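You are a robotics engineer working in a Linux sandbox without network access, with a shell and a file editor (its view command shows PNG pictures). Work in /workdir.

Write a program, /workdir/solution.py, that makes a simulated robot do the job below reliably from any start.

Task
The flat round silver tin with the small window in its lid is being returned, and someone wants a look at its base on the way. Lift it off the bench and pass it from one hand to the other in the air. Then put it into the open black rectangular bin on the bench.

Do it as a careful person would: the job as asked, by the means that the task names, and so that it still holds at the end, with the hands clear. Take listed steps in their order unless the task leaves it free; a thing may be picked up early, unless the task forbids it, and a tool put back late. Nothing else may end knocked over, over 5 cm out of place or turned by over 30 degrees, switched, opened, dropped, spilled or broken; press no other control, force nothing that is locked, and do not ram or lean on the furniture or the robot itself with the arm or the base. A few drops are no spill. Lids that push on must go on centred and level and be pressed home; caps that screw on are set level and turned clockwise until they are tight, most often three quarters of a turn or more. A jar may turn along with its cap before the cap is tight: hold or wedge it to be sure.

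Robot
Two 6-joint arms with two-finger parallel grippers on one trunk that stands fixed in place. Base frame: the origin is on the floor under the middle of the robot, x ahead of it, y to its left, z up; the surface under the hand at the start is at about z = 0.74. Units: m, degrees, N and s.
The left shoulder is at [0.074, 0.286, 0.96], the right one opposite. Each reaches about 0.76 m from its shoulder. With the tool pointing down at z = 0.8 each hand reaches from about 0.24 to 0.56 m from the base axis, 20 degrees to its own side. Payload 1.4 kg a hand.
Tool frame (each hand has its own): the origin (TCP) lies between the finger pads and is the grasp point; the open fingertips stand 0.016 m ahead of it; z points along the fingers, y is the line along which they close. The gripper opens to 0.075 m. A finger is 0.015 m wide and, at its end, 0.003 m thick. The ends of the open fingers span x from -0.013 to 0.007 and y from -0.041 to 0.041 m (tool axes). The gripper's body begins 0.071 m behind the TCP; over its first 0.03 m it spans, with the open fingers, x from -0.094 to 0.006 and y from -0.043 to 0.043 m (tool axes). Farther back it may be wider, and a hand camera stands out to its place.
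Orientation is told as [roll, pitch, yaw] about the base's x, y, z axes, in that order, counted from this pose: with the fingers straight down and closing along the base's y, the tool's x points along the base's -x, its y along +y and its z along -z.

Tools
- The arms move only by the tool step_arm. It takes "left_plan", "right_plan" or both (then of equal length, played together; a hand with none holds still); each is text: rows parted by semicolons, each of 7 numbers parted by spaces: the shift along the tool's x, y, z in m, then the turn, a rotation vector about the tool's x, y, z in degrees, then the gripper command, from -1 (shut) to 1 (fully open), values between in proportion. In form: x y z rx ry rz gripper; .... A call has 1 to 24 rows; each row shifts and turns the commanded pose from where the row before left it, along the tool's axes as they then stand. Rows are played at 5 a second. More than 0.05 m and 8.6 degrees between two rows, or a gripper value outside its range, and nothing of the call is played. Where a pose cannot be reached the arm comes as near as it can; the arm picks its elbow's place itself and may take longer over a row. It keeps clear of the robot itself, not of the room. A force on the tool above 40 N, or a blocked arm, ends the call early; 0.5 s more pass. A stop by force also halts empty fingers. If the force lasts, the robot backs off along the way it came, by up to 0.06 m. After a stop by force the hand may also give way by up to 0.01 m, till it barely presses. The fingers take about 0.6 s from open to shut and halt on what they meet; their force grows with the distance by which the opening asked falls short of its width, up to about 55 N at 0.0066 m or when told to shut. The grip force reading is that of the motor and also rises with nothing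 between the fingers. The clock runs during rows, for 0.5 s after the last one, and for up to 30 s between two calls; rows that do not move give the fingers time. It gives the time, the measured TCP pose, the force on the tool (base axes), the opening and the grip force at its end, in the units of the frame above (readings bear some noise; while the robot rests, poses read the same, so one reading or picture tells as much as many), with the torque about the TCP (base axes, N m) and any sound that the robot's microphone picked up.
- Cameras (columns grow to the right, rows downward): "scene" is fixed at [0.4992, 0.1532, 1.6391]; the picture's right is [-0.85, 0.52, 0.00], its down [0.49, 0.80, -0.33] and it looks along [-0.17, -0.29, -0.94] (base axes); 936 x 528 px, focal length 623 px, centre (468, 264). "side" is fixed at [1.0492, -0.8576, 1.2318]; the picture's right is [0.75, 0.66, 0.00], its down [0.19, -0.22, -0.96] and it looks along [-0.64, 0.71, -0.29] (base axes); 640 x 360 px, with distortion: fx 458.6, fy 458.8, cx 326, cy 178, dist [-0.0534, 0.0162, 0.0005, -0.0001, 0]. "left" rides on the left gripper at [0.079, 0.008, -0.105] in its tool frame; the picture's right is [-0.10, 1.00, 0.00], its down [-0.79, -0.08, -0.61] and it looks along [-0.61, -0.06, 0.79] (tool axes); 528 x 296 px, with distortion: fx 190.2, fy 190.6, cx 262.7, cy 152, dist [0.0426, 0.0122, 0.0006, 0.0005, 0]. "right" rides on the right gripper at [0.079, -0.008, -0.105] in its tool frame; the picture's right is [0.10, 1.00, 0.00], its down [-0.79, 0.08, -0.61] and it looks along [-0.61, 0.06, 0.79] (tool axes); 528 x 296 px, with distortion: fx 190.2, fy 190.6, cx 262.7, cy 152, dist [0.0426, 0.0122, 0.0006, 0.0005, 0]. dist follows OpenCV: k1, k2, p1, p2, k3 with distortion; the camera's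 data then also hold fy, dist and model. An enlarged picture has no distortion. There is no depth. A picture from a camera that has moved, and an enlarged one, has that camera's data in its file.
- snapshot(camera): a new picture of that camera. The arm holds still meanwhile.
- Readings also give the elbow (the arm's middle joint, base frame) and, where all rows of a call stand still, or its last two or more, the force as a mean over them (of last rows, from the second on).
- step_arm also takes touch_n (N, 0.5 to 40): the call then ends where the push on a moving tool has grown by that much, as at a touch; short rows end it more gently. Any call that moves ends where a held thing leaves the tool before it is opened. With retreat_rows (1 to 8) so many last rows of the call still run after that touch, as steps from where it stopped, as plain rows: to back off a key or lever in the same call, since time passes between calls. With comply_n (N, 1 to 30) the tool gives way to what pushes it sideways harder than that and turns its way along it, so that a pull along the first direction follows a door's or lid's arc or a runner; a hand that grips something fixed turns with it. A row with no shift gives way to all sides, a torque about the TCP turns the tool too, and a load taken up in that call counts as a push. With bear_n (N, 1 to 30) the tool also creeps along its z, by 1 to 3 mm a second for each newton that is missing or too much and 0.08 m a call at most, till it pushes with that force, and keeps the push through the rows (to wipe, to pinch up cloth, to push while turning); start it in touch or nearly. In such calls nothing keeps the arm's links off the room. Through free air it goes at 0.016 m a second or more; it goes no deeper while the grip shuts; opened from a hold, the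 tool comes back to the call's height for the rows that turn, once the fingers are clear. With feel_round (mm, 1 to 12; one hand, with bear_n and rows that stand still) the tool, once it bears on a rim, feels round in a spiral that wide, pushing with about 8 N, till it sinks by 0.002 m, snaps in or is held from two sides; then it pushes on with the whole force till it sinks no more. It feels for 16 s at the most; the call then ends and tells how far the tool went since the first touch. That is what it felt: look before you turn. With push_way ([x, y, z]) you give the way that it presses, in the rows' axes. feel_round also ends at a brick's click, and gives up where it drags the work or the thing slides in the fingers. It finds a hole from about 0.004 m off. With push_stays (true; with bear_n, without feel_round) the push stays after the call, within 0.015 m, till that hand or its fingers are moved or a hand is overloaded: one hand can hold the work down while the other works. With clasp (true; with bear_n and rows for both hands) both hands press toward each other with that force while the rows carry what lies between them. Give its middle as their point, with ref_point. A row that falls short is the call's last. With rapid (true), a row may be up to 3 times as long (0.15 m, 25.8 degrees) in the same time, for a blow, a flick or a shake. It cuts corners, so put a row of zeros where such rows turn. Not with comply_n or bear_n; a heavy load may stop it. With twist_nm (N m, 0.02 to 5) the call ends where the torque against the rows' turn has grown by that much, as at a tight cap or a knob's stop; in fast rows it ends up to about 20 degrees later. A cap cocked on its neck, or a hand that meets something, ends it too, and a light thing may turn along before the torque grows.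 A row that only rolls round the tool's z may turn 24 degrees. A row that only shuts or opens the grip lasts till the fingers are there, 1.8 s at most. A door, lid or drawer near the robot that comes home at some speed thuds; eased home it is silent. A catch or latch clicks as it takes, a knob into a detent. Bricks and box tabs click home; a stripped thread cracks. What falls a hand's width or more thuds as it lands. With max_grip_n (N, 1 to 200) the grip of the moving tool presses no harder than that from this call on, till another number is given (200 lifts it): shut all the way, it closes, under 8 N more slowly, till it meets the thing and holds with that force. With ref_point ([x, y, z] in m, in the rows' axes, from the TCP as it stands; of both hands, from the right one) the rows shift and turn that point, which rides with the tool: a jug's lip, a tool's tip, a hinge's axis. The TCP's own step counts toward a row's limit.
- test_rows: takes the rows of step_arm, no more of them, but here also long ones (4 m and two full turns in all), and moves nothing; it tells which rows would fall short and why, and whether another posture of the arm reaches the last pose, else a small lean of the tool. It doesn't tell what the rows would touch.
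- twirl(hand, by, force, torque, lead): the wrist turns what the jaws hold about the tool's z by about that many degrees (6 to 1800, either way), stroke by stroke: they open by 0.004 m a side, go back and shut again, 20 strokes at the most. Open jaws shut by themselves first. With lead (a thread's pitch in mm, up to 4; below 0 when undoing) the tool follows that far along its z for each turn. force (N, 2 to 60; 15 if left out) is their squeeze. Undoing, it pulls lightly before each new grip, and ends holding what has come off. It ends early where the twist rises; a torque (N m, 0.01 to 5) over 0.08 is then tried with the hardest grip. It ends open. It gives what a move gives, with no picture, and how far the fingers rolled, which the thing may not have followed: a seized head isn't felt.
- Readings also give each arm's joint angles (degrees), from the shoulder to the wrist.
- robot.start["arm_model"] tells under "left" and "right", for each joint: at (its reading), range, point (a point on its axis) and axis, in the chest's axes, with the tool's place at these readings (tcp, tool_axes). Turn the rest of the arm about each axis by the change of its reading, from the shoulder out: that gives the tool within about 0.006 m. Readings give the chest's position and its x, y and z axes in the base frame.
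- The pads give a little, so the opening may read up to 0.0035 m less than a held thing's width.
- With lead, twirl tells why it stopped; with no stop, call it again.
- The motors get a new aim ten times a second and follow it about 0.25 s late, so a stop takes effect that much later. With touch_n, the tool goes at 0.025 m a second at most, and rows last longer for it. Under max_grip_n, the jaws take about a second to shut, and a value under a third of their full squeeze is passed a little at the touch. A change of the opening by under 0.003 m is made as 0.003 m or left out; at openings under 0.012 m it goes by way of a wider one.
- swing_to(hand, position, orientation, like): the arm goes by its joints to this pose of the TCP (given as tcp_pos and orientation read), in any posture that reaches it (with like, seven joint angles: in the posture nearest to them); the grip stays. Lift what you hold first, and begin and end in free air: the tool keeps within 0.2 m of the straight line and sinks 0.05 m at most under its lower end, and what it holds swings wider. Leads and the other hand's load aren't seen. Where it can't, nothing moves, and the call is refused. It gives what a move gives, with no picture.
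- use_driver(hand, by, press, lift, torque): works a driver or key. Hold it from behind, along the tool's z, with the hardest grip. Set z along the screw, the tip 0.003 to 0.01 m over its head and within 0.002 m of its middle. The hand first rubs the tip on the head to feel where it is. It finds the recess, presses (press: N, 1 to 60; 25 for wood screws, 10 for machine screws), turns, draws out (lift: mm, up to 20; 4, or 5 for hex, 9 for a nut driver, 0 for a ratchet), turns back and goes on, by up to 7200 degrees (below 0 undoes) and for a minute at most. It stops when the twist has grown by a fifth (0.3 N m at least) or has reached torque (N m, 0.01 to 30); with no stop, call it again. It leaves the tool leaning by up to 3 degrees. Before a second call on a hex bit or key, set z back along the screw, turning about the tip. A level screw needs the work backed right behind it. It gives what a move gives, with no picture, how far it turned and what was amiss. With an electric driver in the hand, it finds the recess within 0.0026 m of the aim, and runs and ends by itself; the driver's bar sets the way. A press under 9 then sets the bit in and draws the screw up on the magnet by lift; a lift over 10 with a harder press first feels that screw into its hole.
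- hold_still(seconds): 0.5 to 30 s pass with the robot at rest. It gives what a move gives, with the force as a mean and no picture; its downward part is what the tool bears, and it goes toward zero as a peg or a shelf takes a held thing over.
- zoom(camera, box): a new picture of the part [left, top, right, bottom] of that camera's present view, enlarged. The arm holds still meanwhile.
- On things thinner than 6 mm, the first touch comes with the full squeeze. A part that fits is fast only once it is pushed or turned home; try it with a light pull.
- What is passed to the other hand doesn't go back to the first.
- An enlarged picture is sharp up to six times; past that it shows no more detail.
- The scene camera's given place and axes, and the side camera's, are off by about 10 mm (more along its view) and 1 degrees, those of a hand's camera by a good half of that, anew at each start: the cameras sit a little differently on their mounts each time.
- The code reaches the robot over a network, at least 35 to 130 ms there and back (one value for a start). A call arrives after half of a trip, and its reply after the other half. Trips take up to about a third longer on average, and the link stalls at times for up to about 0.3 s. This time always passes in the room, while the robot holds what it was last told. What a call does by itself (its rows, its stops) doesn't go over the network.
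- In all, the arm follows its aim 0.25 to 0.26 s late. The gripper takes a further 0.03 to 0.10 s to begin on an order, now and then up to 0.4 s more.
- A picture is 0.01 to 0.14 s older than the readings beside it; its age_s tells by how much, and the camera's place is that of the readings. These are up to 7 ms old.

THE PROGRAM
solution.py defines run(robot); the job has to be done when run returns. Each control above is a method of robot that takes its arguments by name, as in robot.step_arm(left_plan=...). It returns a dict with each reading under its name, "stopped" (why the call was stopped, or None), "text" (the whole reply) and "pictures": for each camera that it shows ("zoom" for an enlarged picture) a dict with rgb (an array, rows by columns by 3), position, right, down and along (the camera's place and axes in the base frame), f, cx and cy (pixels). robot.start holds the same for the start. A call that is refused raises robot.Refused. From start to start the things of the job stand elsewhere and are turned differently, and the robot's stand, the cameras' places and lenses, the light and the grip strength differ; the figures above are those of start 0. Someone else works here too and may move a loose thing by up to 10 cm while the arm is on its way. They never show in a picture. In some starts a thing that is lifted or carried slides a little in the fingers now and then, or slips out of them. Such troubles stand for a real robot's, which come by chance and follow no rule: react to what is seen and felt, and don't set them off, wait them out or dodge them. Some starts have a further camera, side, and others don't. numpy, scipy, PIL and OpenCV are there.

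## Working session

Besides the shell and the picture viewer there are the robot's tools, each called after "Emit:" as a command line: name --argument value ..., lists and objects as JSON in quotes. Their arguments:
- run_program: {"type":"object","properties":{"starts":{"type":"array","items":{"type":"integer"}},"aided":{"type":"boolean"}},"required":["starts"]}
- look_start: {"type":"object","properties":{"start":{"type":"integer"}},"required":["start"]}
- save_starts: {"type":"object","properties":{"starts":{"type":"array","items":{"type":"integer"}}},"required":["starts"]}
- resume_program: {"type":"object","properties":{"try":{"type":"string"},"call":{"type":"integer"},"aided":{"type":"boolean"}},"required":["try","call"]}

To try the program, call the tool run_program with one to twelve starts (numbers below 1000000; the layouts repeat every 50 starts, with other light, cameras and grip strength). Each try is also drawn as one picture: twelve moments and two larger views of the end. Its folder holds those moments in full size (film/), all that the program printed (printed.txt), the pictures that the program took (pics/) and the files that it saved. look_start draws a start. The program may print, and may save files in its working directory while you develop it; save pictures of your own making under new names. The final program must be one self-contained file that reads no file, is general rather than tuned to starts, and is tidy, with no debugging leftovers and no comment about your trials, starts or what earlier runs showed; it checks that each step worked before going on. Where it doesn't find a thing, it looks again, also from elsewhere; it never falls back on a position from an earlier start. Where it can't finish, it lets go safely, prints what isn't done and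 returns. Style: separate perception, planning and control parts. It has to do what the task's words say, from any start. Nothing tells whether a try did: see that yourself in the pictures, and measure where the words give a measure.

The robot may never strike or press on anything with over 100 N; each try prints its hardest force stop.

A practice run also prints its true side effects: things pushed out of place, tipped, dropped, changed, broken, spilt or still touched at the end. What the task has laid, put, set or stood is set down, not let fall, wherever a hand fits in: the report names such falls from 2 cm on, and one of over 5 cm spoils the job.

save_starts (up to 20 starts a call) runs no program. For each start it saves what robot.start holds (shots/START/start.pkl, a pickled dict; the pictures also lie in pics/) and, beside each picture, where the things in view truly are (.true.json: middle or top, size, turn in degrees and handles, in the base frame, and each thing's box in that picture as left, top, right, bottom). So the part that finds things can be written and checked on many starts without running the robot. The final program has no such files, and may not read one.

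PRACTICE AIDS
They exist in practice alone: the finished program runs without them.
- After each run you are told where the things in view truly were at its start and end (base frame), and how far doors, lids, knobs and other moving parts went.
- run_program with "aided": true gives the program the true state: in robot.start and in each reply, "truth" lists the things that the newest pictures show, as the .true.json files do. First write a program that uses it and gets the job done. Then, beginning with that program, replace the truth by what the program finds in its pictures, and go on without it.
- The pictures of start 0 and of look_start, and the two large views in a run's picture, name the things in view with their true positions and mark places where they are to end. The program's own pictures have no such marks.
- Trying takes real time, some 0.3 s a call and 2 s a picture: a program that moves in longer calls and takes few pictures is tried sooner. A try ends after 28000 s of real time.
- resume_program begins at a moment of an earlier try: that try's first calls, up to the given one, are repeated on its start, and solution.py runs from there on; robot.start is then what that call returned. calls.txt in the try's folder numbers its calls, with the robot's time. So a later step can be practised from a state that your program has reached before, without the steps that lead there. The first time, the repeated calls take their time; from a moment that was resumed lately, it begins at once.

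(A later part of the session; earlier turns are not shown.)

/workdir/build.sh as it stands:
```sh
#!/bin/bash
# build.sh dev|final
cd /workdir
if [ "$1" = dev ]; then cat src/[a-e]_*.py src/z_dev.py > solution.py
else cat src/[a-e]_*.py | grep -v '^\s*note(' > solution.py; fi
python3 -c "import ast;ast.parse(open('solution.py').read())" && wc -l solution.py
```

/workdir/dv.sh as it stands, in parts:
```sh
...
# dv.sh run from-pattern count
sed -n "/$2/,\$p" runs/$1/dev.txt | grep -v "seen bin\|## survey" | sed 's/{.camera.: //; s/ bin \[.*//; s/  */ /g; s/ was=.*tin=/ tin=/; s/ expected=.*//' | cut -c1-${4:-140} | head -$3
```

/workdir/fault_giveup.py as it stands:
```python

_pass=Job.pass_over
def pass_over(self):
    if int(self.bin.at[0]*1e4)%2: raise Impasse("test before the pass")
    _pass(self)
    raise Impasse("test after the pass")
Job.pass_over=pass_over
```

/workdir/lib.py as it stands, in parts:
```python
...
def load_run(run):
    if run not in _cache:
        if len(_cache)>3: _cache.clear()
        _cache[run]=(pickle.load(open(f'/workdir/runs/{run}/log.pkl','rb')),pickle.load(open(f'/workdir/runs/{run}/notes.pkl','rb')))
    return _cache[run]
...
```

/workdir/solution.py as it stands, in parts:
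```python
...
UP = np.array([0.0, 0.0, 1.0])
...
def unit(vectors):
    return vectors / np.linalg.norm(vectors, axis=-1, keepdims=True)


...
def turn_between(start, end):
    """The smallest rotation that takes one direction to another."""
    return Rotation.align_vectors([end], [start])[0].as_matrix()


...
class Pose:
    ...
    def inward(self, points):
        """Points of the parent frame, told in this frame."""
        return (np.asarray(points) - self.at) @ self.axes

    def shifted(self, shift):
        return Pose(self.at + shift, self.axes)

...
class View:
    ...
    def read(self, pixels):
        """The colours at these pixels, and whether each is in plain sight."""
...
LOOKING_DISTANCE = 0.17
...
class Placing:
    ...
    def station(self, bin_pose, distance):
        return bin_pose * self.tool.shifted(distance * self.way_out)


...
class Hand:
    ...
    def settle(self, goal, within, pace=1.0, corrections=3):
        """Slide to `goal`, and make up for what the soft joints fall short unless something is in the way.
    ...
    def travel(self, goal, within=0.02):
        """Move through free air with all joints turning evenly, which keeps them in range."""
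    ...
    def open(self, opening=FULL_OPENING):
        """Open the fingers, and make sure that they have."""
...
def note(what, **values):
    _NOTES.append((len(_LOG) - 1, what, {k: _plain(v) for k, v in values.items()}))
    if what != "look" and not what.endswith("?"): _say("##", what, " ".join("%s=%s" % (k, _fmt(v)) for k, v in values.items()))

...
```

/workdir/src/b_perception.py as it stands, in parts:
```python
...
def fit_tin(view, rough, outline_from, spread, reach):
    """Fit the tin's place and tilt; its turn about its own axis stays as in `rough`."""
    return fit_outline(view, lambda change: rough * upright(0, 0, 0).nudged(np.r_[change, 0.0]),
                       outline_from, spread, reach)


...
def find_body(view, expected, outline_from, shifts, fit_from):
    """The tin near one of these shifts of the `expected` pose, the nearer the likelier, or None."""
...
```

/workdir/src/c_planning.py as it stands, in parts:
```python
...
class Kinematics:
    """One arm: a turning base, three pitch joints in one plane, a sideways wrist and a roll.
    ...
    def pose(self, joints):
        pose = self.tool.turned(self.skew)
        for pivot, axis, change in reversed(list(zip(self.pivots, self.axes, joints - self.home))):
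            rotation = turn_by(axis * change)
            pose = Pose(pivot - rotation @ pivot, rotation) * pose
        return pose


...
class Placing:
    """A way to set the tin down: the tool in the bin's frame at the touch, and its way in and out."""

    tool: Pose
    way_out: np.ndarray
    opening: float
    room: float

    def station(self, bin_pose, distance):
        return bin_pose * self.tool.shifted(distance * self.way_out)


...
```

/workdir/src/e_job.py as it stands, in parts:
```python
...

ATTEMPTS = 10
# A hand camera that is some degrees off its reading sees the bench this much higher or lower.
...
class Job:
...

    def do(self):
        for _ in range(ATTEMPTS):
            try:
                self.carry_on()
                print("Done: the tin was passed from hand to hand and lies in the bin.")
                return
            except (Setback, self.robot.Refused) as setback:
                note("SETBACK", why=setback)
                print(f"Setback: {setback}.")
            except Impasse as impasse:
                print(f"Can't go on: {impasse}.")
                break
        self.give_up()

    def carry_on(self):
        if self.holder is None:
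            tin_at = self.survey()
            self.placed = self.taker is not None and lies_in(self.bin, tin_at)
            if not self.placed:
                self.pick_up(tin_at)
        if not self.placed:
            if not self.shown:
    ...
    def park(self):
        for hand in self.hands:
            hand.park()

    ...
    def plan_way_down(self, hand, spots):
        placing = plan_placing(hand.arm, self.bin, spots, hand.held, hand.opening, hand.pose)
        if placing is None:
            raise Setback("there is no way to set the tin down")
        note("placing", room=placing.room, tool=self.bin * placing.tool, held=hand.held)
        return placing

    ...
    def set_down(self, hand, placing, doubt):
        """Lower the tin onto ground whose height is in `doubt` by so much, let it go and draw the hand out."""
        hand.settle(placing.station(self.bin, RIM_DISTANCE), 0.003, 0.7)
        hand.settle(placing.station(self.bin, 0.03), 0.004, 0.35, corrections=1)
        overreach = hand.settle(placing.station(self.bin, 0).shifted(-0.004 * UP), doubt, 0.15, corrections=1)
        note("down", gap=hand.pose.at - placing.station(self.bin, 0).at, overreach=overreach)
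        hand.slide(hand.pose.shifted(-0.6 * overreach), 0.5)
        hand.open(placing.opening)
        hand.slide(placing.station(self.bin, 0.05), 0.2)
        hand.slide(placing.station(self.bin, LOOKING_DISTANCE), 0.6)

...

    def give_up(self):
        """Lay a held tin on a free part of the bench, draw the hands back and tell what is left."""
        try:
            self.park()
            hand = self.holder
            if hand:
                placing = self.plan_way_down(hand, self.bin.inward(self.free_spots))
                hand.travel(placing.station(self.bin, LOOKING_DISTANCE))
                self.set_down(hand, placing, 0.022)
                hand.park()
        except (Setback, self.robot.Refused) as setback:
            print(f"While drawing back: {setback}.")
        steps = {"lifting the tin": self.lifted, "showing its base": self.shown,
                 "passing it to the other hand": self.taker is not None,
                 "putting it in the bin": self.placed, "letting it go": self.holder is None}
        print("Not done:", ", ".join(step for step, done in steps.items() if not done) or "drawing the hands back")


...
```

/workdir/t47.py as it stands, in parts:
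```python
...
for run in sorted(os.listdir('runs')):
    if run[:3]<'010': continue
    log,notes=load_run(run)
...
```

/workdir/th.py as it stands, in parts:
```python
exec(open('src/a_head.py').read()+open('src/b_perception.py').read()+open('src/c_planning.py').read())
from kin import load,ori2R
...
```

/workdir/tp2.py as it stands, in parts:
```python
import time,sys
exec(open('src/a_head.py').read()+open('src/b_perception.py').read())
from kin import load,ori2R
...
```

Emit:
run_program --starts '[107,122,139]' --aided true

```text
start 107: the program ran to its end; ended at 87 s after 70 calls; force stops 0; side effects: desiccant is still touched; picture: runs/019_start107/film.png
truly, at the start (base frame, m): desiccant tin middle [0.551, -0.213, 0.752], turned 6.0 degrees; returns bin middle [0.479, 0.161, 0.775], turned -96.0 degrees; keystone jack middle [0.567, -0.451, 0.755], turned -107.0 degrees; keystone jack middle [0.571, -0.487, 0.755], turned -114.0 degrees; keystone jack middle [0.566, -0.42, 0.755], turned -98.0 degrees; lithium cell middle [0.568, -0.32, 0.749], turned -83.0 degrees; keystone jack middle [0.616, -0.455, 0.755], turned -97.0 degrees; jacks bin middle [0.615, -0.46, 0.762], turned -90.0 degrees; keystone jack middle [0.62, -0.491, 0.755], turned -65.0 degrees; keystone jack middle [0.618, -0.422, 0.755], turned -108.0 degrees
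truly, at the end (base frame, m): desiccant tin middle [0.544, -0.212, 0.781], turned 129.0 degrees; returns bin middle [0.479, 0.161, 0.775], turned -96.0 degrees; lithium cell middle [0.568, -0.32, 0.749], turned -83.0 degrees; lithium cell middle [0.612, -0.32, 0.749], turned -88.0 degrees; lithium cell middle [0.656, -0.32, 0.749], turned -93.0 degrees; lithium cell middle [0.7, -0.32, 0.749], turned -98.0 degrees; keystone jack middle [0.566, -0.42, 0.755], turned -98.0 degrees; keystone jack middle [0.618, -0.422, 0.755], turned -108.0 degrees; keystone jack middle [0.567, -0.451, 0.755], turned -107.0 degrees; keystone jack middle [0.616, -0.455, 0.755], turned -97.0 degrees; jacks bin middle [0.615, -0.46, 0.762], turned -90.0 degrees; keystone jack middle [0.571, -0.487, 0.755], turned -114.0 degrees; keystone jack middle [0.62, -0.491, 0.755], turned -65.0 degrees; cell tester test button middle [0.8, -0.34, 0.778], slid to -0.0 (shut 0.0, open 0.003); insert press power switch middle [0.734, 0.022, 0.795], turned to -24.0 degrees (shut -24.0, open 24.0); pack charger middle [0.83, -0.14, 0.77], turned -90.0 degrees
truly, parts that move: cell tester test button slides from 0 (shut) to 3 (open) mm: -0 at the start, -0 to -0 on the way, -0 at the end; insert press power switch turns from -24 (shut) to 24 (open) degrees: -24 at the start, -24 to -24 on the way, -24 at the end; insert press handle slides from 0 (shut) to 62 (open) mm: -0 at the start, -0 to -0 on the way, -0 at the end
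Setback: the tin slipped out of the right hand.
Can't go on: test after the pass.
While drawing back: the left hand can't get to where it is needed.
Not done: putting it in the bin, letting it go

start 122: the program ran to its end; ended at 50 s after 34 calls; force stops 0; side effects: none; picture: runs/019_start122/film.png
truly, at the start (base frame, m): desiccant tin middle [0.527, -0.092, 0.752], turned 141.0 degrees; returns bin middle [0.522, 0.104, 0.775], turned -156.0 degrees; lithium cell middle [0.518, -0.32, 0.749], turned -83.0 degrees; white test lead middle [0.501, 0.374, 0.743]; lithium cell middle [0.562, -0.32, 0.749], turned -88.0 degrees; keystone jack middle [0.516, -0.42, 0.755], turned -98.0 degrees; lithium cell middle [0.606, -0.32, 0.749], turned -93.0 degrees; green test lead middle [0.571, 0.374, 0.743]; insert press power switch middle [0.684, 0.022, 0.795], turned to -24.0 degrees (shut -24.0, open 24.0)
truly, at the end (base frame, m): desiccant tin middle [0.538, -0.091, 0.752], turned 138.0 degrees; returns bin middle [0.522, 0.104, 0.775], turned -156.0 degrees; white test lead middle [0.501, 0.374, 0.743]; lithium cell middle [0.518, -0.32, 0.749], turned -83.0 degrees; keystone jack middle [0.516, -0.42, 0.755], turned -98.0 degrees; keystone jack middle [0.517, -0.451, 0.755], turned -107.0 degrees; lithium cell middle [0.562, -0.32, 0.749], turned -88.0 degrees; keystone jack middle [0.521, -0.487, 0.755], turned -114.0 degrees; keystone jack middle [0.568, -0.422, 0.755], turned -108.0 degrees; white lead second plug middle [0.482, 0.523, 0.746], turned 0.0 degrees; green test lead middle [0.571, 0.374, 0.743]; white lead first plug middle [0.522, 0.498, 0.746], turned 0.0 degrees; keystone jack middle [0.566, -0.455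, 0.755], turned -97.0 degrees; jacks bin middle [0.565, -0.46, 0.762], turned -90.0 degrees; lithium cell middle [0.606, -0.32, 0.749], turned -93.0 degrees; keystone jack middle [0.57, -0.491, 0.755], turned -65.0 degrees
truly, parts that move: insert press power switch turns from -24 (shut) to 24 (open) degrees: -24 at the start, -24 to -24 on the way, -24 at the end; cell tester test button slides from 0 (shut) to 3 (open) mm: -0 at the start, -0 to -0 on the way, -0 at the end; insert press handle slides from 0 (shut) to 62 (open) mm: -0 at the start, -0 to -0 on the way, -0 at the end
Can't go on: test before the pass.
Not done: passing it to the other hand, putting it in the bin

start 139: the program ran to its end; ended at 55 s after 39 calls; force stops 0; side effects: none; picture: runs/019_start139/film.png
truly, at the start (base frame, m): desiccant tin middle [0.709, -0.017, 0.752], turned -92.0 degrees; returns bin middle [0.586, 0.139, 0.775], turned 176.0 degrees; keystone jack middle [0.617, -0.401, 0.755], turned -107.0 degrees; keystone jack middle [0.621, -0.437, 0.755], turned -114.0 degrees; keystone jack middle [0.616, -0.37, 0.755], turned -98.0 degrees
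truly, at the end (base frame, m): desiccant tin middle [0.719, -0.015, 0.752], turned -92.0 degrees; returns bin middle [0.586, 0.139, 0.775], turned 176.0 degrees; keystone jack middle [0.616, -0.37, 0.755], turned -98.0 degrees; keystone jack middle [0.617, -0.401, 0.755], turned -107.0 degrees; lithium cell middle [0.618, -0.27, 0.749], turned -83.0 degrees; white test lead middle [0.601, 0.424, 0.743]; keystone jack middle [0.621, -0.437, 0.755], turned -114.0 degrees; lithium cell middle [0.662, -0.27, 0.749], turned -88.0 degrees; keystone jack middle [0.668, -0.372, 0.755], turned -108.0 degrees; keystone jack middle [0.666, -0.404, 0.755], turned -97.0 degrees; jacks bin middle [0.665, -0.41, 0.762], turned -90.0 degrees; keystone jack middle [0.67, -0.441, 0.755], turned -65.0 degrees; white lead second plug middle [0.582, 0.573, 0.746], turned 0.0 degrees; green test lead middle [0.671, 0.424, 0.743]; white lead first plug middle [0.622, 0.548, 0.746], turned 0.0 degrees; lithium cell middle [0.706, -0.27, 0.749], turned -93.0 degrees
truly, parts that move: insert press power switch turns from -24 (shut) to 24 (open) degrees: -24 at the start, -24 to -24 on the way, -24 at the end; insert press handle slides from 0 (shut) to 62 (open) mm: -0 at the start, -0 to -0 on the way, -0 at the end
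Can't go on: test before the pass.
Not done: passing it to the other hand, putting it in the bin
```

```bash
cd /workdir && f(){ grep -v "## survey\|## line up" | sed 's/{.camera.: //; s/  */ /g; s/ bin \[.*//; s/ was=.*//; s/ rows//' | cut -c1-170; }; tail -9 runs/019_start107/dev.txt | f; sed -i "s/run\[:3\]<'010'/run[:3]<sys.argv[1]/" t47.py; python3 t47.py 019; python3 - <<'E'
import sys; sys.path.insert(0,'/workdir')
from lib import *
log,notes=load_run('019_start107'); a=Kinematics(log[0][2],'left'); print(a.limits.tolist())
E
```

```text
 63 t 77.4 step l 12 at [329.2 327.7 974.6] F [-3.2, -2.1, -4.7] w 24.6/74.9 q [ -6 -4 108 61 89 -6] 
## placing room=0.1713 tool=([ 530.4 -216.5 778. ] z[ 41.2 -22.6 -32.9] yaw -119) held=([-5.1 0. 15.4] z[ 0. -57.3 0. ] yaw -180)
 64 t 81.3 step l 15 at [ 459.5 -169.4 925.6] F [-6.0, 9.3, 0.0] w 24.5/74.9 q [ 51 38 88 2 108 102] 
 65 t 82.5 step l 3 at [ 494.1 -201.7 862. ] F [-6.6, 7.7, 1.2] w 24.5/74.9 q [ 50 55 74 -1 108 102] 
 66 t 83.3 step l 1 at [ 497.4 -198.9 860.8] F [2.7, -4.3, 0.7] w 24.5/74.9 q [ 50 55 75 -2 108 102] 
 67 t 84.0 step l 1 at [ 493.1 -194.6 849.9] F [3.8, -3.8, -0.4] w 24.5/74.9 q [ 50 55 77 -4 108 102] 
 68 t 84.8 step l 1 at [ 491.8 -193.8 848.8] F [-0.7, 1.1, -2.5] w 24.5/74.9 q [ 50 55 77 -3 108 102] 
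 69 t 86.2 step l 4 at [ 520.1 -214.9 822. ] F [-7.4, 7.6, 1.8] w 24.5/74.9 q [ 49 66 63 -2 107 101] 
 70 t 87.0 step l 1 at [ 520.3 -214.9 818. ] F [-0.4, -2.2, 1.0] w 24.5/74.9 q [ 49 66 63 -3 107 101] 
3 slips 1
[ 2. -0.  1.] [0. 1. 1.]
first [ 1. -0.  3.] [1. 1. 3.] tries [0 2 1]
019 122 0.51 38 sl133 [ 0 -1  2] [ 2 -1  2] 65.1 
019 107 0.50 35 sl141 [1 0 1] [2 1 1] 65.0 SLIP
019 107 0.49 35 sl151 [2 0 7] [1 0 0] [1 1 0] 65.0 
019 107 0.50 35 sl141 [1 0 1] [2 1 1] 65.0 SLIP
[[-148.0, 173.0], [-88.0, 118.0], [2.0, 175.0], [-88.0, 88.0], [2.0, 178.0], [-118.0, 118.0]]
```

```bash
cd /workdir && python3 - <<'E'
def sub(f,a,b):
    s=open(f).read(); assert s.count(a)==1,(f,a,s.count(a)); open(f,'w').write(s.replace(a,b))
sub('src/e_job.py','0.004, 0.35, corrections=1)','0.005, 0.35, corrections=2)')
sub('src/e_job.py','''    def give_up(self):
        """Lay a held tin on a free part of the bench, draw the hands back and tell what is left."""
        try:
            self.park()
            hand = self.holder
            if hand:
                placing = self.plan_way_down(hand, self.bin.inward(self.free_spots))
                hand.travel(placing.station(self.bin, LOOKING_DISTANCE))
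                self.set_down(hand, placing, 0.022)
                hand.park()
        except (Setback, self.robot.Refused) as setback:
            print(f"While drawing back: {setback}.")
''','''    def draw_back(self):
        """Lay a held tin on a free part of the bench, and take the hands away."""
        self.park()
        hand = self.holder
        if hand:
            placing = self.plan_way_down(hand, self.bin.inward(self.free_spots))
            hand.travel(placing.station(self.bin, LOOKING_DISTANCE))
            self.set_down(hand, placing, 0.022)
            hand.park()

    def tell_what_is_left(self):
''')
sub('src/e_job.py','''    def do(self):
        for _ in range(ATTEMPTS):
            try:
                self.carry_on()
                print("Done: the tin was passed from hand to hand and lies in the bin.")
                return
            except (Setback, self.robot.Refused) as setback:
                note("SETBACK", why=setback)
                print(f"Setback: {setback}.")
            except Impasse as impasse:
                print(f"Can't go on: {impasse}.")
                break
        self.give_up()
''','''    def do(self):
        if self.persist(self.carry_on, ATTEMPTS):
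            print("Done: the tin was passed from hand to hand and lies in the bin.")
        else:
            self.persist(self.draw_back, 3)
            self.tell_what_is_left()

    def persist(self, work, attempts):
        """Take the work up again after each setback; tell whether it got done."""
        for _ in range(attempts):
            try:
                work()
                return True
            except (Setback, self.robot.Refused) as setback:
                note("SETBACK", why=setback)
                print(f"Setback: {setback}.")
            except Impasse as impasse:
                print(f"Can't go on: {impasse}.")
                break
        return False
''')
E
sed -n '/def draw_back/,$p' src/e_job.py; ./build.sh dev && cat fault_giveup.py >> solution.py
```

```text
    def draw_back(self):
        """Lay a held tin on a free part of the bench, and take the hands away."""
        self.park()
        hand = self.holder
        if hand:
            placing = self.plan_way_down(hand, self.bin.inward(self.free_spots))
            hand.travel(placing.station(self.bin, LOOKING_DISTANCE))
            self.set_down(hand, placing, 0.022)
            hand.park()

    def tell_what_is_left(self):
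        steps = {"lifting the tin": self.lifted, "showing its base": self.shown,
                 "passing it to the other hand": self.taker is not None,
                 "putting it in the bin": self.placed, "letting it go": self.holder is None}
        print("Not done:", ", ".join(step for step, done in steps.items() if not done) or "drawing the hands back")


def run(robot):
    Job(robot).do()
1466 solution.py
```

Emit:
run_program --starts '[107]' --aided true

```text
start 107: the program ran to its end; ended at 48 s after 33 calls; force stops 0; side effects: none; picture: runs/020_start107/film.png
truly, at the start (base frame, m): desiccant tin middle [0.551, -0.213, 0.752], turned 6.0 degrees; returns bin middle [0.479, 0.161, 0.775], turned -96.0 degrees; keystone jack middle [0.567, -0.451, 0.755], turned -107.0 degrees; keystone jack middle [0.571, -0.487, 0.755], turned -114.0 degrees; keystone jack middle [0.566, -0.42, 0.755], turned -98.0 degrees; lithium cell middle [0.568, -0.32, 0.749], turned -83.0 degrees; keystone jack middle [0.616, -0.455, 0.755], turned -97.0 degrees; jacks bin middle [0.615, -0.46, 0.762], turned -90.0 degrees; keystone jack middle [0.62, -0.491, 0.755], turned -65.0 degrees; keystone jack middle [0.618, -0.422, 0.755], turned -108.0 degrees
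truly, at the end (base frame, m): desiccant tin middle [0.549, -0.213, 0.752], turned 44.0 degrees; returns bin middle [0.479, 0.161, 0.775], turned -96.0 degrees; white test lead middle [0.551, 0.374, 0.743]; lithium cell middle [0.568, -0.32, 0.749], turned -83.0 degrees; keystone jack middle [0.566, -0.42, 0.755], turned -98.0 degrees; keystone jack middle [0.567, -0.451, 0.755], turned -107.0 degrees; white lead second plug middle [0.532, 0.523, 0.746], turned 0.0 degrees; keystone jack middle [0.571, -0.487, 0.755], turned -114.0 degrees; lithium cell middle [0.612, -0.32, 0.749], turned -88.0 degrees; white lead first plug middle [0.572, 0.498, 0.746], turned 0.0 degrees; green test lead middle [0.621, 0.374, 0.743]; keystone jack middle [0.618, -0.422, 0.755], turned -108.0 degrees; keystone jack middle [0.616, -0.455, 0.755], turned -97.0 degrees; jacks bin middle [0.615, -0.46, 0.762], turned -90.0 degrees; keystone jack middle [0.62, -0.491, 0.755], turned -65.0 degrees; lithium cell middle [0.656, -0.32, 0.749], turned -93.0 degrees
truly, parts that move: cell tester test button slides from 0 (shut) to 3 (open) mm: -0 at the start, -0 to -0 on the way, -0 at the end; insert press power switch turns from -24 (shut) to 24 (open) degrees: -24 at the start, -24 to -24 on the way, -24 at the end
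Can't go on: test before the pass.
Not done: passing it to the other hand, putting it in the bin
```

```bash
cd /workdir && sed -i 's/^ATTEMPTS = 10/ATTEMPTS = 12/' src/e_job.py && ./build.sh final && awk 'length>120{print FILENAME": "FNR": "length}' solution.py; grep -n "note\|truth\|open(\"\|pickle" solution.py; python3 - <<'E'
import ast,re,collections
src=open('/workdir/solution.py').read(); t=ast.parse(src)
names=set()
for n in ast.walk(t):
    if isinstance(n,(ast.FunctionDef,ast.ClassDef)): names.add(n.name)
    if isinstance(n,ast.Name) and isinstance(n.ctx,ast.Store): names.add(n.id)
    if isinstance(n,ast.Attribute) and isinstance(n.ctx,ast.Store): names.add(n.attr)
    if isinstance(n,ast.arg): names.add(n.arg)
    if isinstance(n,ast.alias): names.add(n.asname or n.name)
c=collections.Counter(re.findall(r'\w+',src))
print([n for n in names if c[n]<2])
# locals assigned but unused
for f in ast.walk(t):
    if isinstance(f,ast.FunctionDef):
        st={n.id for n in ast.walk(f) if isinstance(n,ast.Name) and isinstance(n.ctx,ast.Store)}|{a.arg for a in f.args.args}
        ld={n.id for n in ast.walk(f) if isinstance(n,ast.Name) and isinstance(n.ctx,ast.Load)}
        if st-ld-{'_','self'}: print(f.name,st-ld)
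E
grep -n -A12 "^def find_mount" solution.py; grep -n -B3 -A3 "seen = find_body" solution.py; grep -n "room" solution.py
```

```text
1386 solution.py
['run', '__mul__']
327:def find_mount(picture, nominal, opening):
328-    """The hand camera's true pose in the tool frame, from the fingers in its picture."""
329-    view = View(picture, Pose(np.zeros(3), np.eye(3)))
330-    outline = Outline.joined([finger_outline(opening, side) for side in (1, -1)])
331-    normals = edge_directions(view, nominal.inverse(), outline)[2]
332-    shifts = grid(np.arange(-13, 13.1), np.arange(-13.5, 14, 1.5), np.arange(-26, 27, 2.0)) / 1000
333-    pixels = view.pixels(nominal.inward(outline.points) - shifts[:, None])
334-    steps = np.linalg.norm(view.tones(pixels + 1.5 * normals)[0] - view.tones(pixels - 1.5 * normals)[0], axis=2)
335-    rough = nominal.shifted(nominal.axes @ shifts[np.argmax((steps / (steps + 0.15)).mean(axis=1))])
336-    fit = fit_outline(view, lambda change: rough.nudged(change).inverse(), lambda _: outline,
337-                      np.array([0.006] * 3 + [0.5] * 3), 3.5)
338-    return fit.pose.inverse() if fit.fitting > 0.6 else nominal
339-
462-    sideways = np.arange(-reach, reach + 1e-6, 1.5 / view.pixels_per_metre(expected.at))
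463-    shifts = grid(sideways, sideways, np.linspace(-reach, reach, 7))
464-    spread = np.array([0.006] * 3 + [HAND_CAMERA_SLANT] * 2)
465:    seen = find_body(view, expected, outline_from, shifts @ turn_between(UP, unit(expected.at - view.pose.at)).T,
466-                     lambda rough: fit_tin(view, rough, outline_from, spread, 5.0))
467-    return seen
468-
--
476-        return fit_outline(view, place, body_outline, np.array([0.004, 0.004, 8.0]), 8.0)
477-
478-    slides = np.linspace(-0.018, 0.018, 37)
479:    seen = find_body(view, tool * held, body_outline, grid(slides, [0.0], slides[::2]) @ tool.axes.T, fit_from)
480-    return seen and tool.inverse() * seen
481-
482-
755:# A steep hand leaves no room for the other one; a flat hand's camera keeps its fingers off the bench.
800:        room = min(points[:, 0].min() - TRUNK_FRONT, wall_distance(bin_pose.inward(points)).min())
801:        if room < 0.002 - doubt:
805:                + 300 * shortfall(room, 0.03) + 2000 * shortfall(room, 0.012)
821:    """A tool pose that turns the held tin's base out to the room."""
873:    room: float
910:        room = wall_distance(ats[:, None] + points[points[:, 2] + ats[0, 2] < BIN_HEIGHT + 0.03]).min(axis=1)
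913:                 + 300 * shortfall(slack, 0.018) + 150 * shortfall(room, 0.022) + 500 * shortfall(room, 0.012)
916:        options.append((costs[best], Placing(Pose(ats[best], axes), way_out, opening, float(room[best]))))
```

```bash
cd /workdir && python3 - <<'E'
def sub(f,a,b):
    s=open(f).read(); assert s.count(a)==1,(f,a,s.count(a)); open(f,'w').write(s.replace(a,b))
sub('src/c_planning.py','''    opening: float
    room: float
''','''    opening: float
''')
sub('src/c_planning.py','way_out, opening, float(room[best]))))','way_out, opening)))')
sub('src/e_job.py','note("placing", room=placing.room, tool','note("placing", tool')
sub('src/b_perception.py','''    seen = find_body(view, expected, outline_from, shifts @ turn_between(UP, unit(expected.at - view.pose.at)).T,
                     lambda rough: fit_tin(view, rough, outline_from, spread, 5.0))
    note("raised", seen=seen, expected=expected)
    return seen
''','''    return find_body(view, expected, outline_from, shifts @ turn_between(UP, unit(expected.at - view.pose.at)).T,
                     lambda rough: fit_tin(view, rough, outline_from, spread, 5.0))
''')
sub('src/e_job.py','''        overreach = hand.settle(placing.station(self.bin, 0).shifted(-0.004 * UP), doubt, 0.15, corrections=1)
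''','''        overreach = hand.settle(placing.station(self.bin, 0).shifted(-0.004 * UP), doubt, 0.15, corrections=1)
''')
E
./build.sh final && md5sum solution.py
```

```text
1384 solution.py
50b1f4e2971f5e5a1c920e43c2096cfb  solution.py
```

Emit:
run_program --starts '[202,204,205,208,211,216,219,224,231,238,239,245]'

```text
start 202: the program ran to its end; ended at 80 s after 56 calls; force stops 0; side effects: none; picture: runs/021_start202/film.png
truly, at the start (base frame, m): desiccant tin middle [0.412, -0.2, 0.752], turned 130.0 degrees; returns bin middle [0.446, 0.025, 0.775], turned 55.0 degrees; lithium cell middle [0.568, -0.37, 0.749], turned -83.0 degrees; lithium cell middle [0.612, -0.37, 0.749], turned -88.0 degrees; keystone jack middle [0.566, -0.47, 0.755], turned -98.0 degrees; keystone jack middle [0.567, -0.501, 0.755], turned -107.0 degrees; lithium cell middle [0.656, -0.37, 0.749], turned -93.0 degrees
truly, at the end (base frame, m): desiccant tin middle [0.494, -0.011, 0.756], turned -90.0 degrees; returns bin middle [0.446, 0.025, 0.775], turned 55.0 degrees; white test lead middle [0.551, 0.324, 0.743]; lithium cell middle [0.568, -0.37, 0.749], turned -83.0 degrees; white lead second plug middle [0.532, 0.473, 0.746], turned 0.0 degrees; keystone jack middle [0.566, -0.47, 0.755], turned -98.0 degrees; white lead first plug middle [0.572, 0.448, 0.746], turned 0.0 degrees; lithium cell middle [0.612, -0.37, 0.749], turned -88.0 degrees; keystone jack middle [0.567, -0.501, 0.755], turned -107.0 degrees; green test lead middle [0.621, 0.324, 0.743]; green lead second plug middle [0.602, 0.473, 0.746], turned 0.0 degrees; keystone jack middle [0.571, -0.537, 0.755], turned -114.0 degrees; keystone jack middle [0.618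, -0.472, 0.755], turned -108.0 degrees; lithium cell middle [0.656, -0.37, 0.749], turned -93.0 degrees; keystone jack middle [0.616, -0.505, 0.755], turned -97.0 degrees; jacks bin middle [0.615, -0.51, 0.762], turned -90.0 degrees
truly, parts that move: insert press power switch turns from -24 (shut) to 24 (open) degrees: -24 at the start, -24 to -24 on the way, -24 at the end; insert press handle slides from 0 (shut) to 62 (open) mm: -0 at the start, -0 to -0 on the way, -0 at the end
Done: the tin was passed from hand to hand and lies in the bin.

start 204: the program ran to its end; ended at 77 s after 55 calls; force stops 0; side effects: none; picture: runs/021_start204/film.png
truly, at the start (base frame, m): desiccant tin middle [0.447, -0.308, 0.752], turned -118.0 degrees; returns bin middle [0.421, 0.12, 0.775], turned -82.0 degrees; lithium cell middle [0.568, -0.37, 0.749], turned -83.0 degrees; lithium cell middle [0.612, -0.37, 0.749], turned -88.0 degrees; keystone jack middle [0.566, -0.47, 0.755], turned -98.0 degrees
truly, at the end (base frame, m): desiccant tin middle [0.393, 0.093, 0.756], turned -38.0 degrees; returns bin middle [0.421, 0.12, 0.775], turned -82.0 degrees; white test lead middle [0.551, 0.324, 0.743]; lithium cell middle [0.568, -0.37, 0.749], turned -83.0 degrees; keystone jack middle [0.566, -0.47, 0.755], turned -98.0 degrees; lithium cell middle [0.612, -0.37, 0.749], turned -88.0 degrees; keystone jack middle [0.567, -0.501, 0.755], turned -107.0 degrees; green test lead middle [0.621, 0.324, 0.743]; keystone jack middle [0.571, -0.537, 0.755], turned -114.0 degrees; keystone jack middle [0.618, -0.472, 0.755], turned -108.0 degrees; lithium cell middle [0.656, -0.37, 0.749], turned -93.0 degrees; green lead first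 plug middle [0.642, 0.448, 0.746], turned 0.0 degrees; keystone jack middle [0.616, -0.505, 0.755], turned -97.0 degrees; jacks bin middle [0.615, -0.51, 0.762], turned -90.0 degrees; keystone jack middle [0.62, -0.541, 0.755], turned -65.0 degrees; lithium cell middle [0.7, -0.37, 0.749], turned -98.0 degrees
truly, parts that move: insert press power switch turns from -24 (shut) to 24 (open) degrees: -24 at the start, -24 to -24 on the way, -24 at the end; insert press handle slides from 0 (shut) to 62 (open) mm: -0 at the start, -0 to -0 on the way, -0 at the end
Done: the tin was passed from hand to hand and lies in the bin.

start 205: the program ran to its end; ended at 84 s after 60 calls; force stops 0; side effects: none; picture: runs/021_start205/film.png
truly, at the start (base frame, m): desiccant tin middle [0.691, -0.159, 0.752], turned -42.0 degrees; returns bin middle [0.601, 0.084, 0.775], turned -180.0 degrees; lithium cell middle [0.568, -0.32, 0.749], turned -83.0 degrees; lithium cell middle [0.612, -0.32, 0.749], turned -88.0 degrees; keystone jack middle [0.566, -0.42, 0.755], turned -98.0 degrees
truly, at the end (base frame, m): desiccant tin middle [0.587, 0.044, 0.756], turned 17.0 degrees; returns bin middle [0.601, 0.084, 0.775], turned -180.0 degrees; white test lead middle [0.551, 0.374, 0.743]; lithium cell middle [0.568, -0.32, 0.749], turned -83.0 degrees; keystone jack middle [0.566, -0.42, 0.755], turned -98.0 degrees; keystone jack middle [0.567, -0.451, 0.755], turned -107.0 degrees; lithium cell middle [0.612, -0.32, 0.749], turned -88.0 degrees; keystone jack middle [0.571, -0.487, 0.755], turned -114.0 degrees; green test lead middle [0.621, 0.374, 0.743]; keystone jack middle [0.618, -0.422, 0.755], turned -108.0 degrees; keystone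 jack middle [0.616, -0.455, 0.755], turned -97.0 degrees; jacks bin middle [0.615, -0.46, 0.762], turned -90.0 degrees; lithium cell middle [0.656, -0.32, 0.749], turned -93.0 degrees; keystone jack middle [0.62, -0.491, 0.755], turned -65.0 degrees; green lead second plug middle [0.602, 0.523, 0.746], turned 0.0 degrees; green lead first plug middle [0.642, 0.498, 0.746], turned 0.0 degrees
truly, parts that move: insert press power switch turns from -24 (shut) to 24 (open) degrees: -24 at the start, -24 to -24 on the way, -24 at the end; cell tester test button slides from 0 (shut) to 3 (open) mm: -0 at the start, -0 to -0 on the way, -0 at the end; insert press handle slides from 0 (shut) to 62 (open) mm: -0 at the start, -0 to -0 on the way, -0 at the end
Done: the tin was passed from hand to hand and lies in the bin.

start 208: the program ran to its end; ended at 77 s after 59 calls; force stops 0; side effects: none; picture: runs/021_start208/film.png
truly, at the start (base frame, m): desiccant tin middle [0.424, -0.207, 0.752], turned 100.0 degrees; returns bin middle [0.523, 0.111, 0.775], turned 104.0 degrees; keystone jack middle [0.521, -0.437, 0.755], turned -114.0 degrees; keystone jack middle [0.517, -0.401, 0.755], turned -107.0 degrees; keystone jack middle [0.516, -0.37, 0.755], turned -98.0 degrees; keystone jack middle [0.57, -0.441, 0.755], turned -65.0 degrees; jacks bin middle [0.565, -0.41, 0.762], turned -90.0 degrees; keystone jack middle [0.566, -0.405, 0.755], turned -97.0 degrees; dead cells bin middle [0.565, -0.555, 0.762], turned -90.0 degrees; keystone jack middle [0.568, -0.372, 0.755], turned -108.0 degrees; lithium cell middle [0.518, -0.27, 0.749], turned -83.0 degrees
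truly, at the end (base frame, m): desiccant tin middle [0.488, 0.089, 0.756], turned 170.0 degrees; returns bin middle [0.523, 0.111, 0.775], turned 104.0 degrees; keystone jack middle [0.516, -0.37, 0.755], turned -98.0 degrees; keystone jack middle [0.517, -0.401, 0.755], turned -107.0 degrees; lithium cell middle [0.518, -0.27, 0.749], turned -83.0 degrees; white test lead middle [0.501, 0.424, 0.743]; keystone jack middle [0.521, -0.437, 0.755], turned -114.0 degrees; keystone jack middle [0.568, -0.372, 0.755], turned -108.0 degrees; lithium cell middle [0.562, -0.27, 0.749], turned -88.0 degrees; keystone jack middle [0.566, -0.405, 0.755], turned -97.0 degrees; jacks bin middle [0.565, -0.41, 0.762], turned -90.0 degrees; green test lead middle [0.571, 0.424, 0.743]; keystone jack middle [0.57, -0.441, 0.755], turned -65.0 degrees; lithium cell middle [0.606, -0.27, 0.749], turned -93.0 degrees; lithium cell middle [0.65, -0.27, 0.749], turned -98.0 degrees; dead cells bin middle [0.565, -0.555, 0.762], turned -90.0 degrees
truly, parts that move: cell tester test button slides from 0 (shut) to 3 (open) mm: -0 at the start, -0 to -0 on the way, -0 at the end; insert press power switch turns from -24 (shut) to 24 (open) degrees: -24 at the start, -24 to -24 on the way, -24 at the end; insert press handle slides from 0 (shut) to 62 (open) mm: -0 at the start, -0 to -0 on the way, -0 at the end
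Done: the tin was passed from hand to hand and lies in the bin.

start 211: the program ran to its end; ended at 97 s after 76 calls; force stops 0; side effects: none; picture: runs/021_start211/film.png
truly, at the start (base frame, m): desiccant tin middle [0.588, -0.224, 0.752], turned -95.0 degrees; returns bin middle [0.432, 0.212, 0.775], turned 174.0 degrees; keystone jack middle [0.567, -0.451, 0.755], turned -107.0 degrees; keystone jack middle [0.566, -0.42, 0.755], turned -98.0 degrees; keystone jack middle [0.571, -0.487, 0.755], turned -114.0 degrees; white test lead middle [0.551, 0.374, 0.743]; lithium cell middle [0.568, -0.32, 0.749], turned -83.0 degrees; keystone jack middle [0.616, -0.455, 0.755], turned -97.0 degrees; jacks bin middle [0.615, -0.46, 0.762], turned -90.0 degrees; keystone jack middle [0.618, -0.422, 0.755], turned -108.0 degrees
truly, at the end (base frame, m): desiccant tin middle [0.411, 0.176, 0.756], turned -7.0 degrees; returns bin middle [0.432, 0.212, 0.775], turned 174.0 degrees; white test lead middle [0.551, 0.374, 0.743]; lithium cell middle [0.568, -0.32, 0.749], turned -83.0 degrees; keystone jack middle [0.566, -0.42, 0.755], turned -98.0 degrees; keystone jack middle [0.567, -0.451, 0.755], turned -107.0 degrees; white lead second plug middle [0.532, 0.523, 0.746], turned 0.0 degrees; lithium cell middle [0.612, -0.32, 0.749], turned -88.0 degrees; keystone jack middle [0.571, -0.487, 0.755], turned -114.0 degrees; white lead first plug latch tab middle [0.572, 0.5, 0.753], turned to -0.0 degrees (shut 0.0, open 7.0); white lead first plug middle [0.572, 0.498, 0.746], turned 0.0 degrees; keystone jack middle [0.618, -0.422, 0.755], turned -108.0 degrees; green test lead middle [0.621, 0.374, 0.743]; keystone jack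 middle [0.616, -0.455, 0.755], turned -97.0 degrees; jacks bin middle [0.615, -0.46, 0.762], turned -90.0 degrees; lithium cell middle [0.656, -0.32, 0.749], turned -93.0 degrees
truly, parts that move: cell tester test button slides from 0 (shut) to 3 (open) mm: -0 at the start, -0 to -0 on the way, -0 at the end; insert press power switch turns from -24 (shut) to 24 (open) degrees: -24 at the start, -24 to -24 on the way, -24 at the end; insert press handle slides from 0 (shut) to 62 (open) mm: -0 at the start, -0 to -0 on the way, -0 at the end; white lead first plug latch tab turns from 0 (shut) to 7 (open) degrees: -0 at the start, -0 to -0 on the way, -0 at the end
Setback: the tin has moved.
Done: the tin was passed from hand to hand and lies in the bin.

start 216: the program ran to its end; ended at 80 s after 60 calls; force stops 0; side effects: none; picture: runs/021_start216/film.png
truly, at the start (base frame, m): desiccant tin middle [0.438, -0.276, 0.752], turned 48.0 degrees; returns bin middle [0.559, -0.032, 0.775], turned -25.0 degrees; lithium cell middle [0.568, -0.37, 0.749], turned -83.0 degrees; lithium cell middle [0.612, -0.37, 0.749], turned -88.0 degrees; keystone jack middle [0.566, -0.47, 0.755], turned -98.0 degrees; keystone jack middle [0.567, -0.501, 0.755], turned -107.0 degrees
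truly, at the end (base frame, m): desiccant tin middle [0.565, -0.088, 0.756], turned 170.0 degrees; returns bin middle [0.559, -0.032, 0.775], turned -25.0 degrees; white test lead middle [0.551, 0.324, 0.743]; lithium cell middle [0.568, -0.37, 0.749], turned -83.0 degrees; white lead second plug middle [0.532, 0.473, 0.746], turned 0.0 degrees; keystone jack middle [0.566, -0.47, 0.755], turned -98.0 degrees; white lead first plug middle [0.572, 0.448, 0.746], turned 0.0 degrees; lithium cell middle [0.612, -0.37, 0.749], turned -88.0 degrees; keystone jack middle [0.567, -0.501, 0.755], turned -107.0 degrees; green test lead middle [0.621, 0.324, 0.743]; keystone jack middle [0.571, -0.537, 0.755], turned -114.0 degrees; green lead second plug middle [0.602, 0.473, 0.746], turned 0.0 degrees; keystone jack middle [0.618, -0.472, 0.755], turned -108.0 degrees; lithium cell middle [0.656, -0.37, 0.749], turned -93.0 degrees; keystone jack middle [0.616, -0.505, 0.755], turned -97.0 degrees; jacks bin middle [0.615, -0.51, 0.762], turned -90.0 degrees
truly, parts that move: insert press power switch turns from -24 (shut) to 24 (open) degrees: -24 at the start, -24 to -24 on the way, -24 at the end; insert press handle slides from 0 (shut) to 62 (open) mm: -0 at the start, -0 to -0 on the way, -0 at the end; cable tester test button slides from 0 (shut) to 3 (open) mm: -0 at the start, -0 to -0 on the way, -0 at the end; cell tester test button slides from 0 (shut) to 3 (open) mm: -0 at the start, -0 to -0 on the way, -0 at the end
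Done: the tin was passed from hand to hand and lies in the bin.

start 219: the program ran to its end; ended at 102 s after 79 calls; force stops 0; side effects: none; picture: runs/021_start219/film.png
truly, at the start (base frame, m): desiccant tin middle [0.422, -0.219, 0.752], turned 72.0 degrees; returns bin middle [0.582, 0.092, 0.775], turned -163.0 degrees; lithium cell middle [0.568, -0.32, 0.749], turned -83.0 degrees; lithium cell middle [0.612, -0.32, 0.749], turned -88.0 degrees; keystone jack middle [0.566, -0.42, 0.755], turned -98.0 degrees
truly, at the end (base frame, m): desiccant tin middle [0.592, 0.036, 0.756], turned 137.0 degrees; returns bin middle [0.582, 0.092, 0.775], turned -163.0 degrees; white test lead middle [0.551, 0.374, 0.743]; lithium cell middle [0.568, -0.32, 0.749], turned -83.0 degrees; keystone jack middle [0.566, -0.42, 0.755], turned -98.0 degrees; keystone jack middle [0.567, -0.451, 0.755], turned -107.0 degrees; lithium cell middle [0.612, -0.32, 0.749], turned -88.0 degrees; keystone jack middle [0.571, -0.487, 0.755], turned -114.0 degrees; white lead second plug middle [0.532, 0.523, 0.746], turned 0.0 degrees; keystone jack middle [0.618, -0.422, 0.755], turned -108.0 degrees; white lead first plug middle [0.572, 0.498, 0.746], turned 0.0 degrees; green test lead middle [0.621, 0.374, 0.743]; keystone jack middle [0.616, -0.455, 0.755], turned -97.0 degrees; jacks bin middle [0.615, -0.46, 0.762], turned -90.0 degrees; lithium cell middle [0.656, -0.32, 0.749], turned -93.0 degrees; keystone jack middle [0.62, -0.491, 0.755], turned -65.0 degrees
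truly, parts that move: insert press power switch turns from -24 (shut) to 24 (open) degrees: -24 at the start, -24 to -24 on the way, -24 at the end; insert press handle slides from 0 (shut) to 62 (open) mm: -0 at the start, -0 to -0 on the way, -0 at the end
Setback: the tin slipped out of the right hand.
Done: the tin was passed from hand to hand and lies in the bin.

start 224: the program ran to its end; ended at 89 s after 67 calls; force stops 0; side effects: none; picture: runs/021_start224/film.png
truly, at the start (base frame, m): desiccant tin middle [0.531, -0.217, 0.752], turned 141.0 degrees; returns bin middle [0.55, 0.054, 0.775], turned 175.0 degrees; keystone jack middle [0.567, -0.451, 0.755], turned -107.0 degrees; keystone jack middle [0.571, -0.487, 0.755], turned -114.0 degrees; keystone jack middle [0.566, -0.42, 0.755], turned -98.0 degrees; lithium cell middle [0.568, -0.32, 0.749], turned -83.0 degrees
truly, at the end (base frame, m): desiccant tin middle [0.529, 0.011, 0.756], turned -153.0 degrees; returns bin middle [0.55, 0.054, 0.775], turned 175.0 degrees; white test lead middle [0.551, 0.374, 0.743]; lithium cell middle [0.568, -0.32, 0.749], turned -83.0 degrees; keystone jack middle [0.566, -0.42, 0.755], turned -98.0 degrees; white lead second plug middle [0.532, 0.523, 0.746], turned 0.0 degrees; lithium cell middle [0.612, -0.32, 0.749], turned -88.0 degrees; keystone jack middle [0.571, -0.487, 0.755], turned -114.0 degrees; white lead first plug middle [0.572, 0.498, 0.746], turned 0.0 degrees; green test lead middle [0.621, 0.374, 0.743]; keystone jack middle [0.618, -0.422, 0.755], turned -108.0 degrees; jacks bin middle [0.615, -0.46, 0.762], turned -90.0 degrees; lithium cell middle [0.656, -0.32, 0.749], turned -93.0 degrees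; keystone jack middle [0.62, -0.491, 0.755], turned -65.0 degrees; green lead second plug middle [0.602, 0.523, 0.746], turned 0.0 degrees; green lead first plug middle [0.642, 0.498, 0.746], turned 0.0 degrees
truly, parts that move: cell tester test button slides from 0 (shut) to 3 (open) mm: -0 at the start, -0 to -0 on the way, -0 at the end; insert press power switch turns from -24 (shut) to 24 (open) degrees: -24 at the start, -24 to -24 on the way, -24 at the end; insert press handle slides from 0 (shut) to 62 (open) mm: -0 at the start, -0 to -0 on the way, -0 at the end
Setback: the tin has moved.
Done: the tin was passed from hand to hand and lies in the bin.

start 231: the program ran to its end; ended at 91 s after 66 calls; force stops 0; side effects: none; picture: runs/021_start231/film.png
truly, at the start (base frame, m): desiccant tin middle [0.517, -0.238, 0.752], turned 112.0 degrees; returns bin middle [0.539, 0.089, 0.775], turned 101.0 degrees; lithium cell middle [0.618, -0.32, 0.749], turned -83.0 degrees; keystone jack middle [0.616, -0.42, 0.755], turned -98.0 degrees; lithium cell middle [0.662, -0.32, 0.749], turned -88.0 degrees; keystone jack middle [0.617, -0.451, 0.755], turned -107.0 degrees
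truly, at the end (base frame, m): desiccant tin middle [0.498, 0.093, 0.756], turned -118.0 degrees; returns bin middle [0.539, 0.089, 0.775], turned 101.0 degrees; white test lead middle [0.601, 0.374, 0.743]; lithium cell middle [0.618, -0.32, 0.749], turned -83.0 degrees; keystone jack middle [0.616, -0.42, 0.755], turned -98.0 degrees; keystone jack middle [0.617, -0.451, 0.755], turned -107.0 degrees; keystone jack middle [0.621, -0.488, 0.755], turned -114.0 degrees; lithium cell middle [0.662, -0.32, 0.749], turned -88.0 degrees; white lead first plug middle [0.622, 0.498, 0.746], turned 0.0 degrees; green test lead middle [0.671, 0.374, 0.743]; keystone jack middle [0.668, -0.422, 0.755], turned -108.0 degrees; keystone jack middle [0.666, -0.455, 0.755], turned -97.0 degrees; jacks bin middle [0.665, -0.46, 0.762], turned -90.0 degrees; keystone jack middle [0.67, -0.491, 0.755], turned -65.0 degrees; lithium cell middle [0.706, -0.32, 0.749], turned -93.0 degrees; green lead second plug middle [0.652, 0.523, 0.746], turned 0.0 degrees
truly, parts that move: cell tester test button slides from 0 (shut) to 3 (open) mm: -0 at the start, -0 to -0 on the way, -0 at the end; insert press power switch turns from -24 (shut) to 24 (open) degrees: -24 at the start, -24 to -24 on the way, -24 at the end; insert press handle slides from 0 (shut) to 62 (open) mm: -0 at the start, -0 to -0 on the way, -0 at the end
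Setback: the tin has moved.
Done: the tin was passed from hand to hand and lies in the bin.

start 238: the program ran to its end; ended at 80 s after 58 calls; force stops 0; side effects: none; picture: runs/021_start238/film.png
truly, at the start (base frame, m): desiccant tin middle [0.461, -0.253, 0.752], turned -123.0 degrees; returns bin middle [0.43, 0.133, 0.775], turned -179.0 degrees; lithium cell middle [0.568, -0.37, 0.749], turned -83.0 degrees
truly, at the end (base frame, m): desiccant tin middle [0.428, 0.101, 0.756], turned -32.0 degrees; returns bin middle [0.43, 0.133, 0.775], turned -179.0 degrees; white test lead middle [0.551, 0.324, 0.743]; lithium cell middle [0.568, -0.37, 0.749], turned -83.0 degrees; white lead second plug middle [0.532, 0.473, 0.746], turned 0.0 degrees; keystone jack middle [0.566, -0.47, 0.755], turned -98.0 degrees; white lead first plug middle [0.572, 0.448, 0.746], turned 0.0 degrees; lithium cell middle [0.612, -0.37, 0.749], turned -88.0 degrees; keystone jack middle [0.567, -0.501, 0.755], turned -107.0 degrees; green test lead middle [0.621, 0.324, 0.743]; green lead second plug middle [0.602, 0.473, 0.746], turned 0.0 degrees; keystone jack middle [0.571, -0.537, 0.755], turned -114.0 degrees; keystone jack middle [0.618, -0.472, 0.755], turned -108.0 degrees; lithium cell middle [0.656, -0.37, 0.749], turned -93.0 degrees; keystone jack middle [0.616, -0.505, 0.755], turned -97.0 degrees; jacks bin middle [0.615, -0.51, 0.762], turned -90.0 degrees
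truly, parts that move: insert press power switch turns from -24 (shut) to 24 (open) degrees: -24 at the start, -24 to -24 on the way, -24 at the end; insert press handle slides from 0 (shut) to 62 (open) mm: -0 at the start, -0 to -0 on the way, -0 at the end
Done: the tin was passed from hand to hand and lies in the bin.

start 239: the program ran to its end; ended at 88 s after 64 calls; force stops 0; side effects: none; picture: runs/021_start239/film.png
truly, at the start (base frame, m): desiccant tin middle [0.709, -0.017, 0.752], turned -93.0 degrees; returns bin middle [0.586, 0.139, 0.775], turned 176.0 degrees; keystone jack middle [0.617, -0.401, 0.755], turned -107.0 degrees; keystone jack middle [0.621, -0.438, 0.755], turned -114.0 degrees; keystone jack middle [0.616, -0.37, 0.755], turned -98.0 degrees
truly, at the end (base frame, m): desiccant tin middle [0.586, 0.076, 0.756], turned -17.0 degrees; returns bin middle [0.586, 0.139, 0.775], turned 176.0 degrees; keystone jack middle [0.616, -0.37, 0.755], turned -98.0 degrees; keystone jack middle [0.617, -0.401, 0.755], turned -107.0 degrees; white test lead middle [0.601, 0.424, 0.743]; lithium cell middle [0.618, -0.27, 0.749], turned -83.0 degrees; keystone jack middle [0.621, -0.438, 0.755], turned -114.0 degrees; keystone jack middle [0.668, -0.372, 0.755], turned -108.0 degrees; lithium cell middle [0.662, -0.27, 0.749], turned -88.0 degrees; keystone jack middle [0.666, -0.405, 0.755], turned -97.0 degrees; jacks bin middle [0.665, -0.41, 0.762], turned -90.0 degrees; keystone jack middle [0.67, -0.441, 0.755], turned -65.0 degrees; green test lead middle [0.671, 0.424, 0.743]; white lead first plug middle [0.622, 0.548, 0.746], turned 0.0 degrees; lithium cell middle [0.706, -0.27, 0.749],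 turned -93.0 degrees
truly, parts that move: insert press power switch turns from -24 (shut) to 24 (open) degrees: -24 at the start, -24 to -24 on the way, -24 at the end; insert press handle slides from 0 (shut) to 62 (open) mm: -0 at the start, -0 to -0 on the way, -0 at the end; cell tester test button slides from 0 (shut) to 3 (open) mm: -0 at the start, -0 to -0 on the way, -0 at the end
Done: the tin was passed from hand to hand and lies in the bin.

start 245: the program ran to its end; ended at 83 s after 61 calls; force stops 0; side effects: none; picture: runs/021_start245/film.png
truly, at the start (base frame, m): desiccant tin middle [0.502, -0.069, 0.752], turned 168.0 degrees; returns bin middle [0.635, 0.11, 0.775], turned 84.0 degrees; lithium cell middle [0.618, -0.32, 0.749], turned -83.0 degrees
truly, at the end (base frame, m): desiccant tin middle [0.693, 0.079, 0.756], turned -57.0 degrees; returns bin middle [0.635, 0.11, 0.775], turned 84.0 degrees; white test lead middle [0.601, 0.374, 0.743]; lithium cell middle [0.618, -0.32, 0.749], turned -83.0 degrees; keystone jack middle [0.616, -0.42, 0.755], turned -98.0 degrees; white lead second plug middle [0.582, 0.523, 0.746], turned 0.0 degrees; lithium cell middle [0.662, -0.32, 0.749], turned -88.0 degrees; white lead first plug middle [0.622, 0.498, 0.746], turned 0.0 degrees; keystone jack middle [0.668, -0.422, 0.755], turned -108.0 degrees; green test lead middle [0.671, 0.374, 0.743]; jacks bin middle [0.665, -0.46, 0.762], turned -90.0 degrees; lithium cell middle [0.706, -0.32, 0.749], turned -93.0 degrees; green lead second plug middle [0.652, 0.523, 0.746], turned 0.0 degrees
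truly, parts that move: insert press power switch turns from -24 (shut) to 24 (open) degrees: -24 at the start, -24 to -24 on the way, -24 at the end; insert press handle slides from 0 (shut) to 62 (open) mm: -0 at the start, -0 to -0 on the way, -0 at the end; label printer power switch turns from -24 (shut) to 24 (open) degrees: -24 at the start, -24 to -24 on the way, -24 at the end
Done: the tin was passed from hand to hand and lies in the bin.
```

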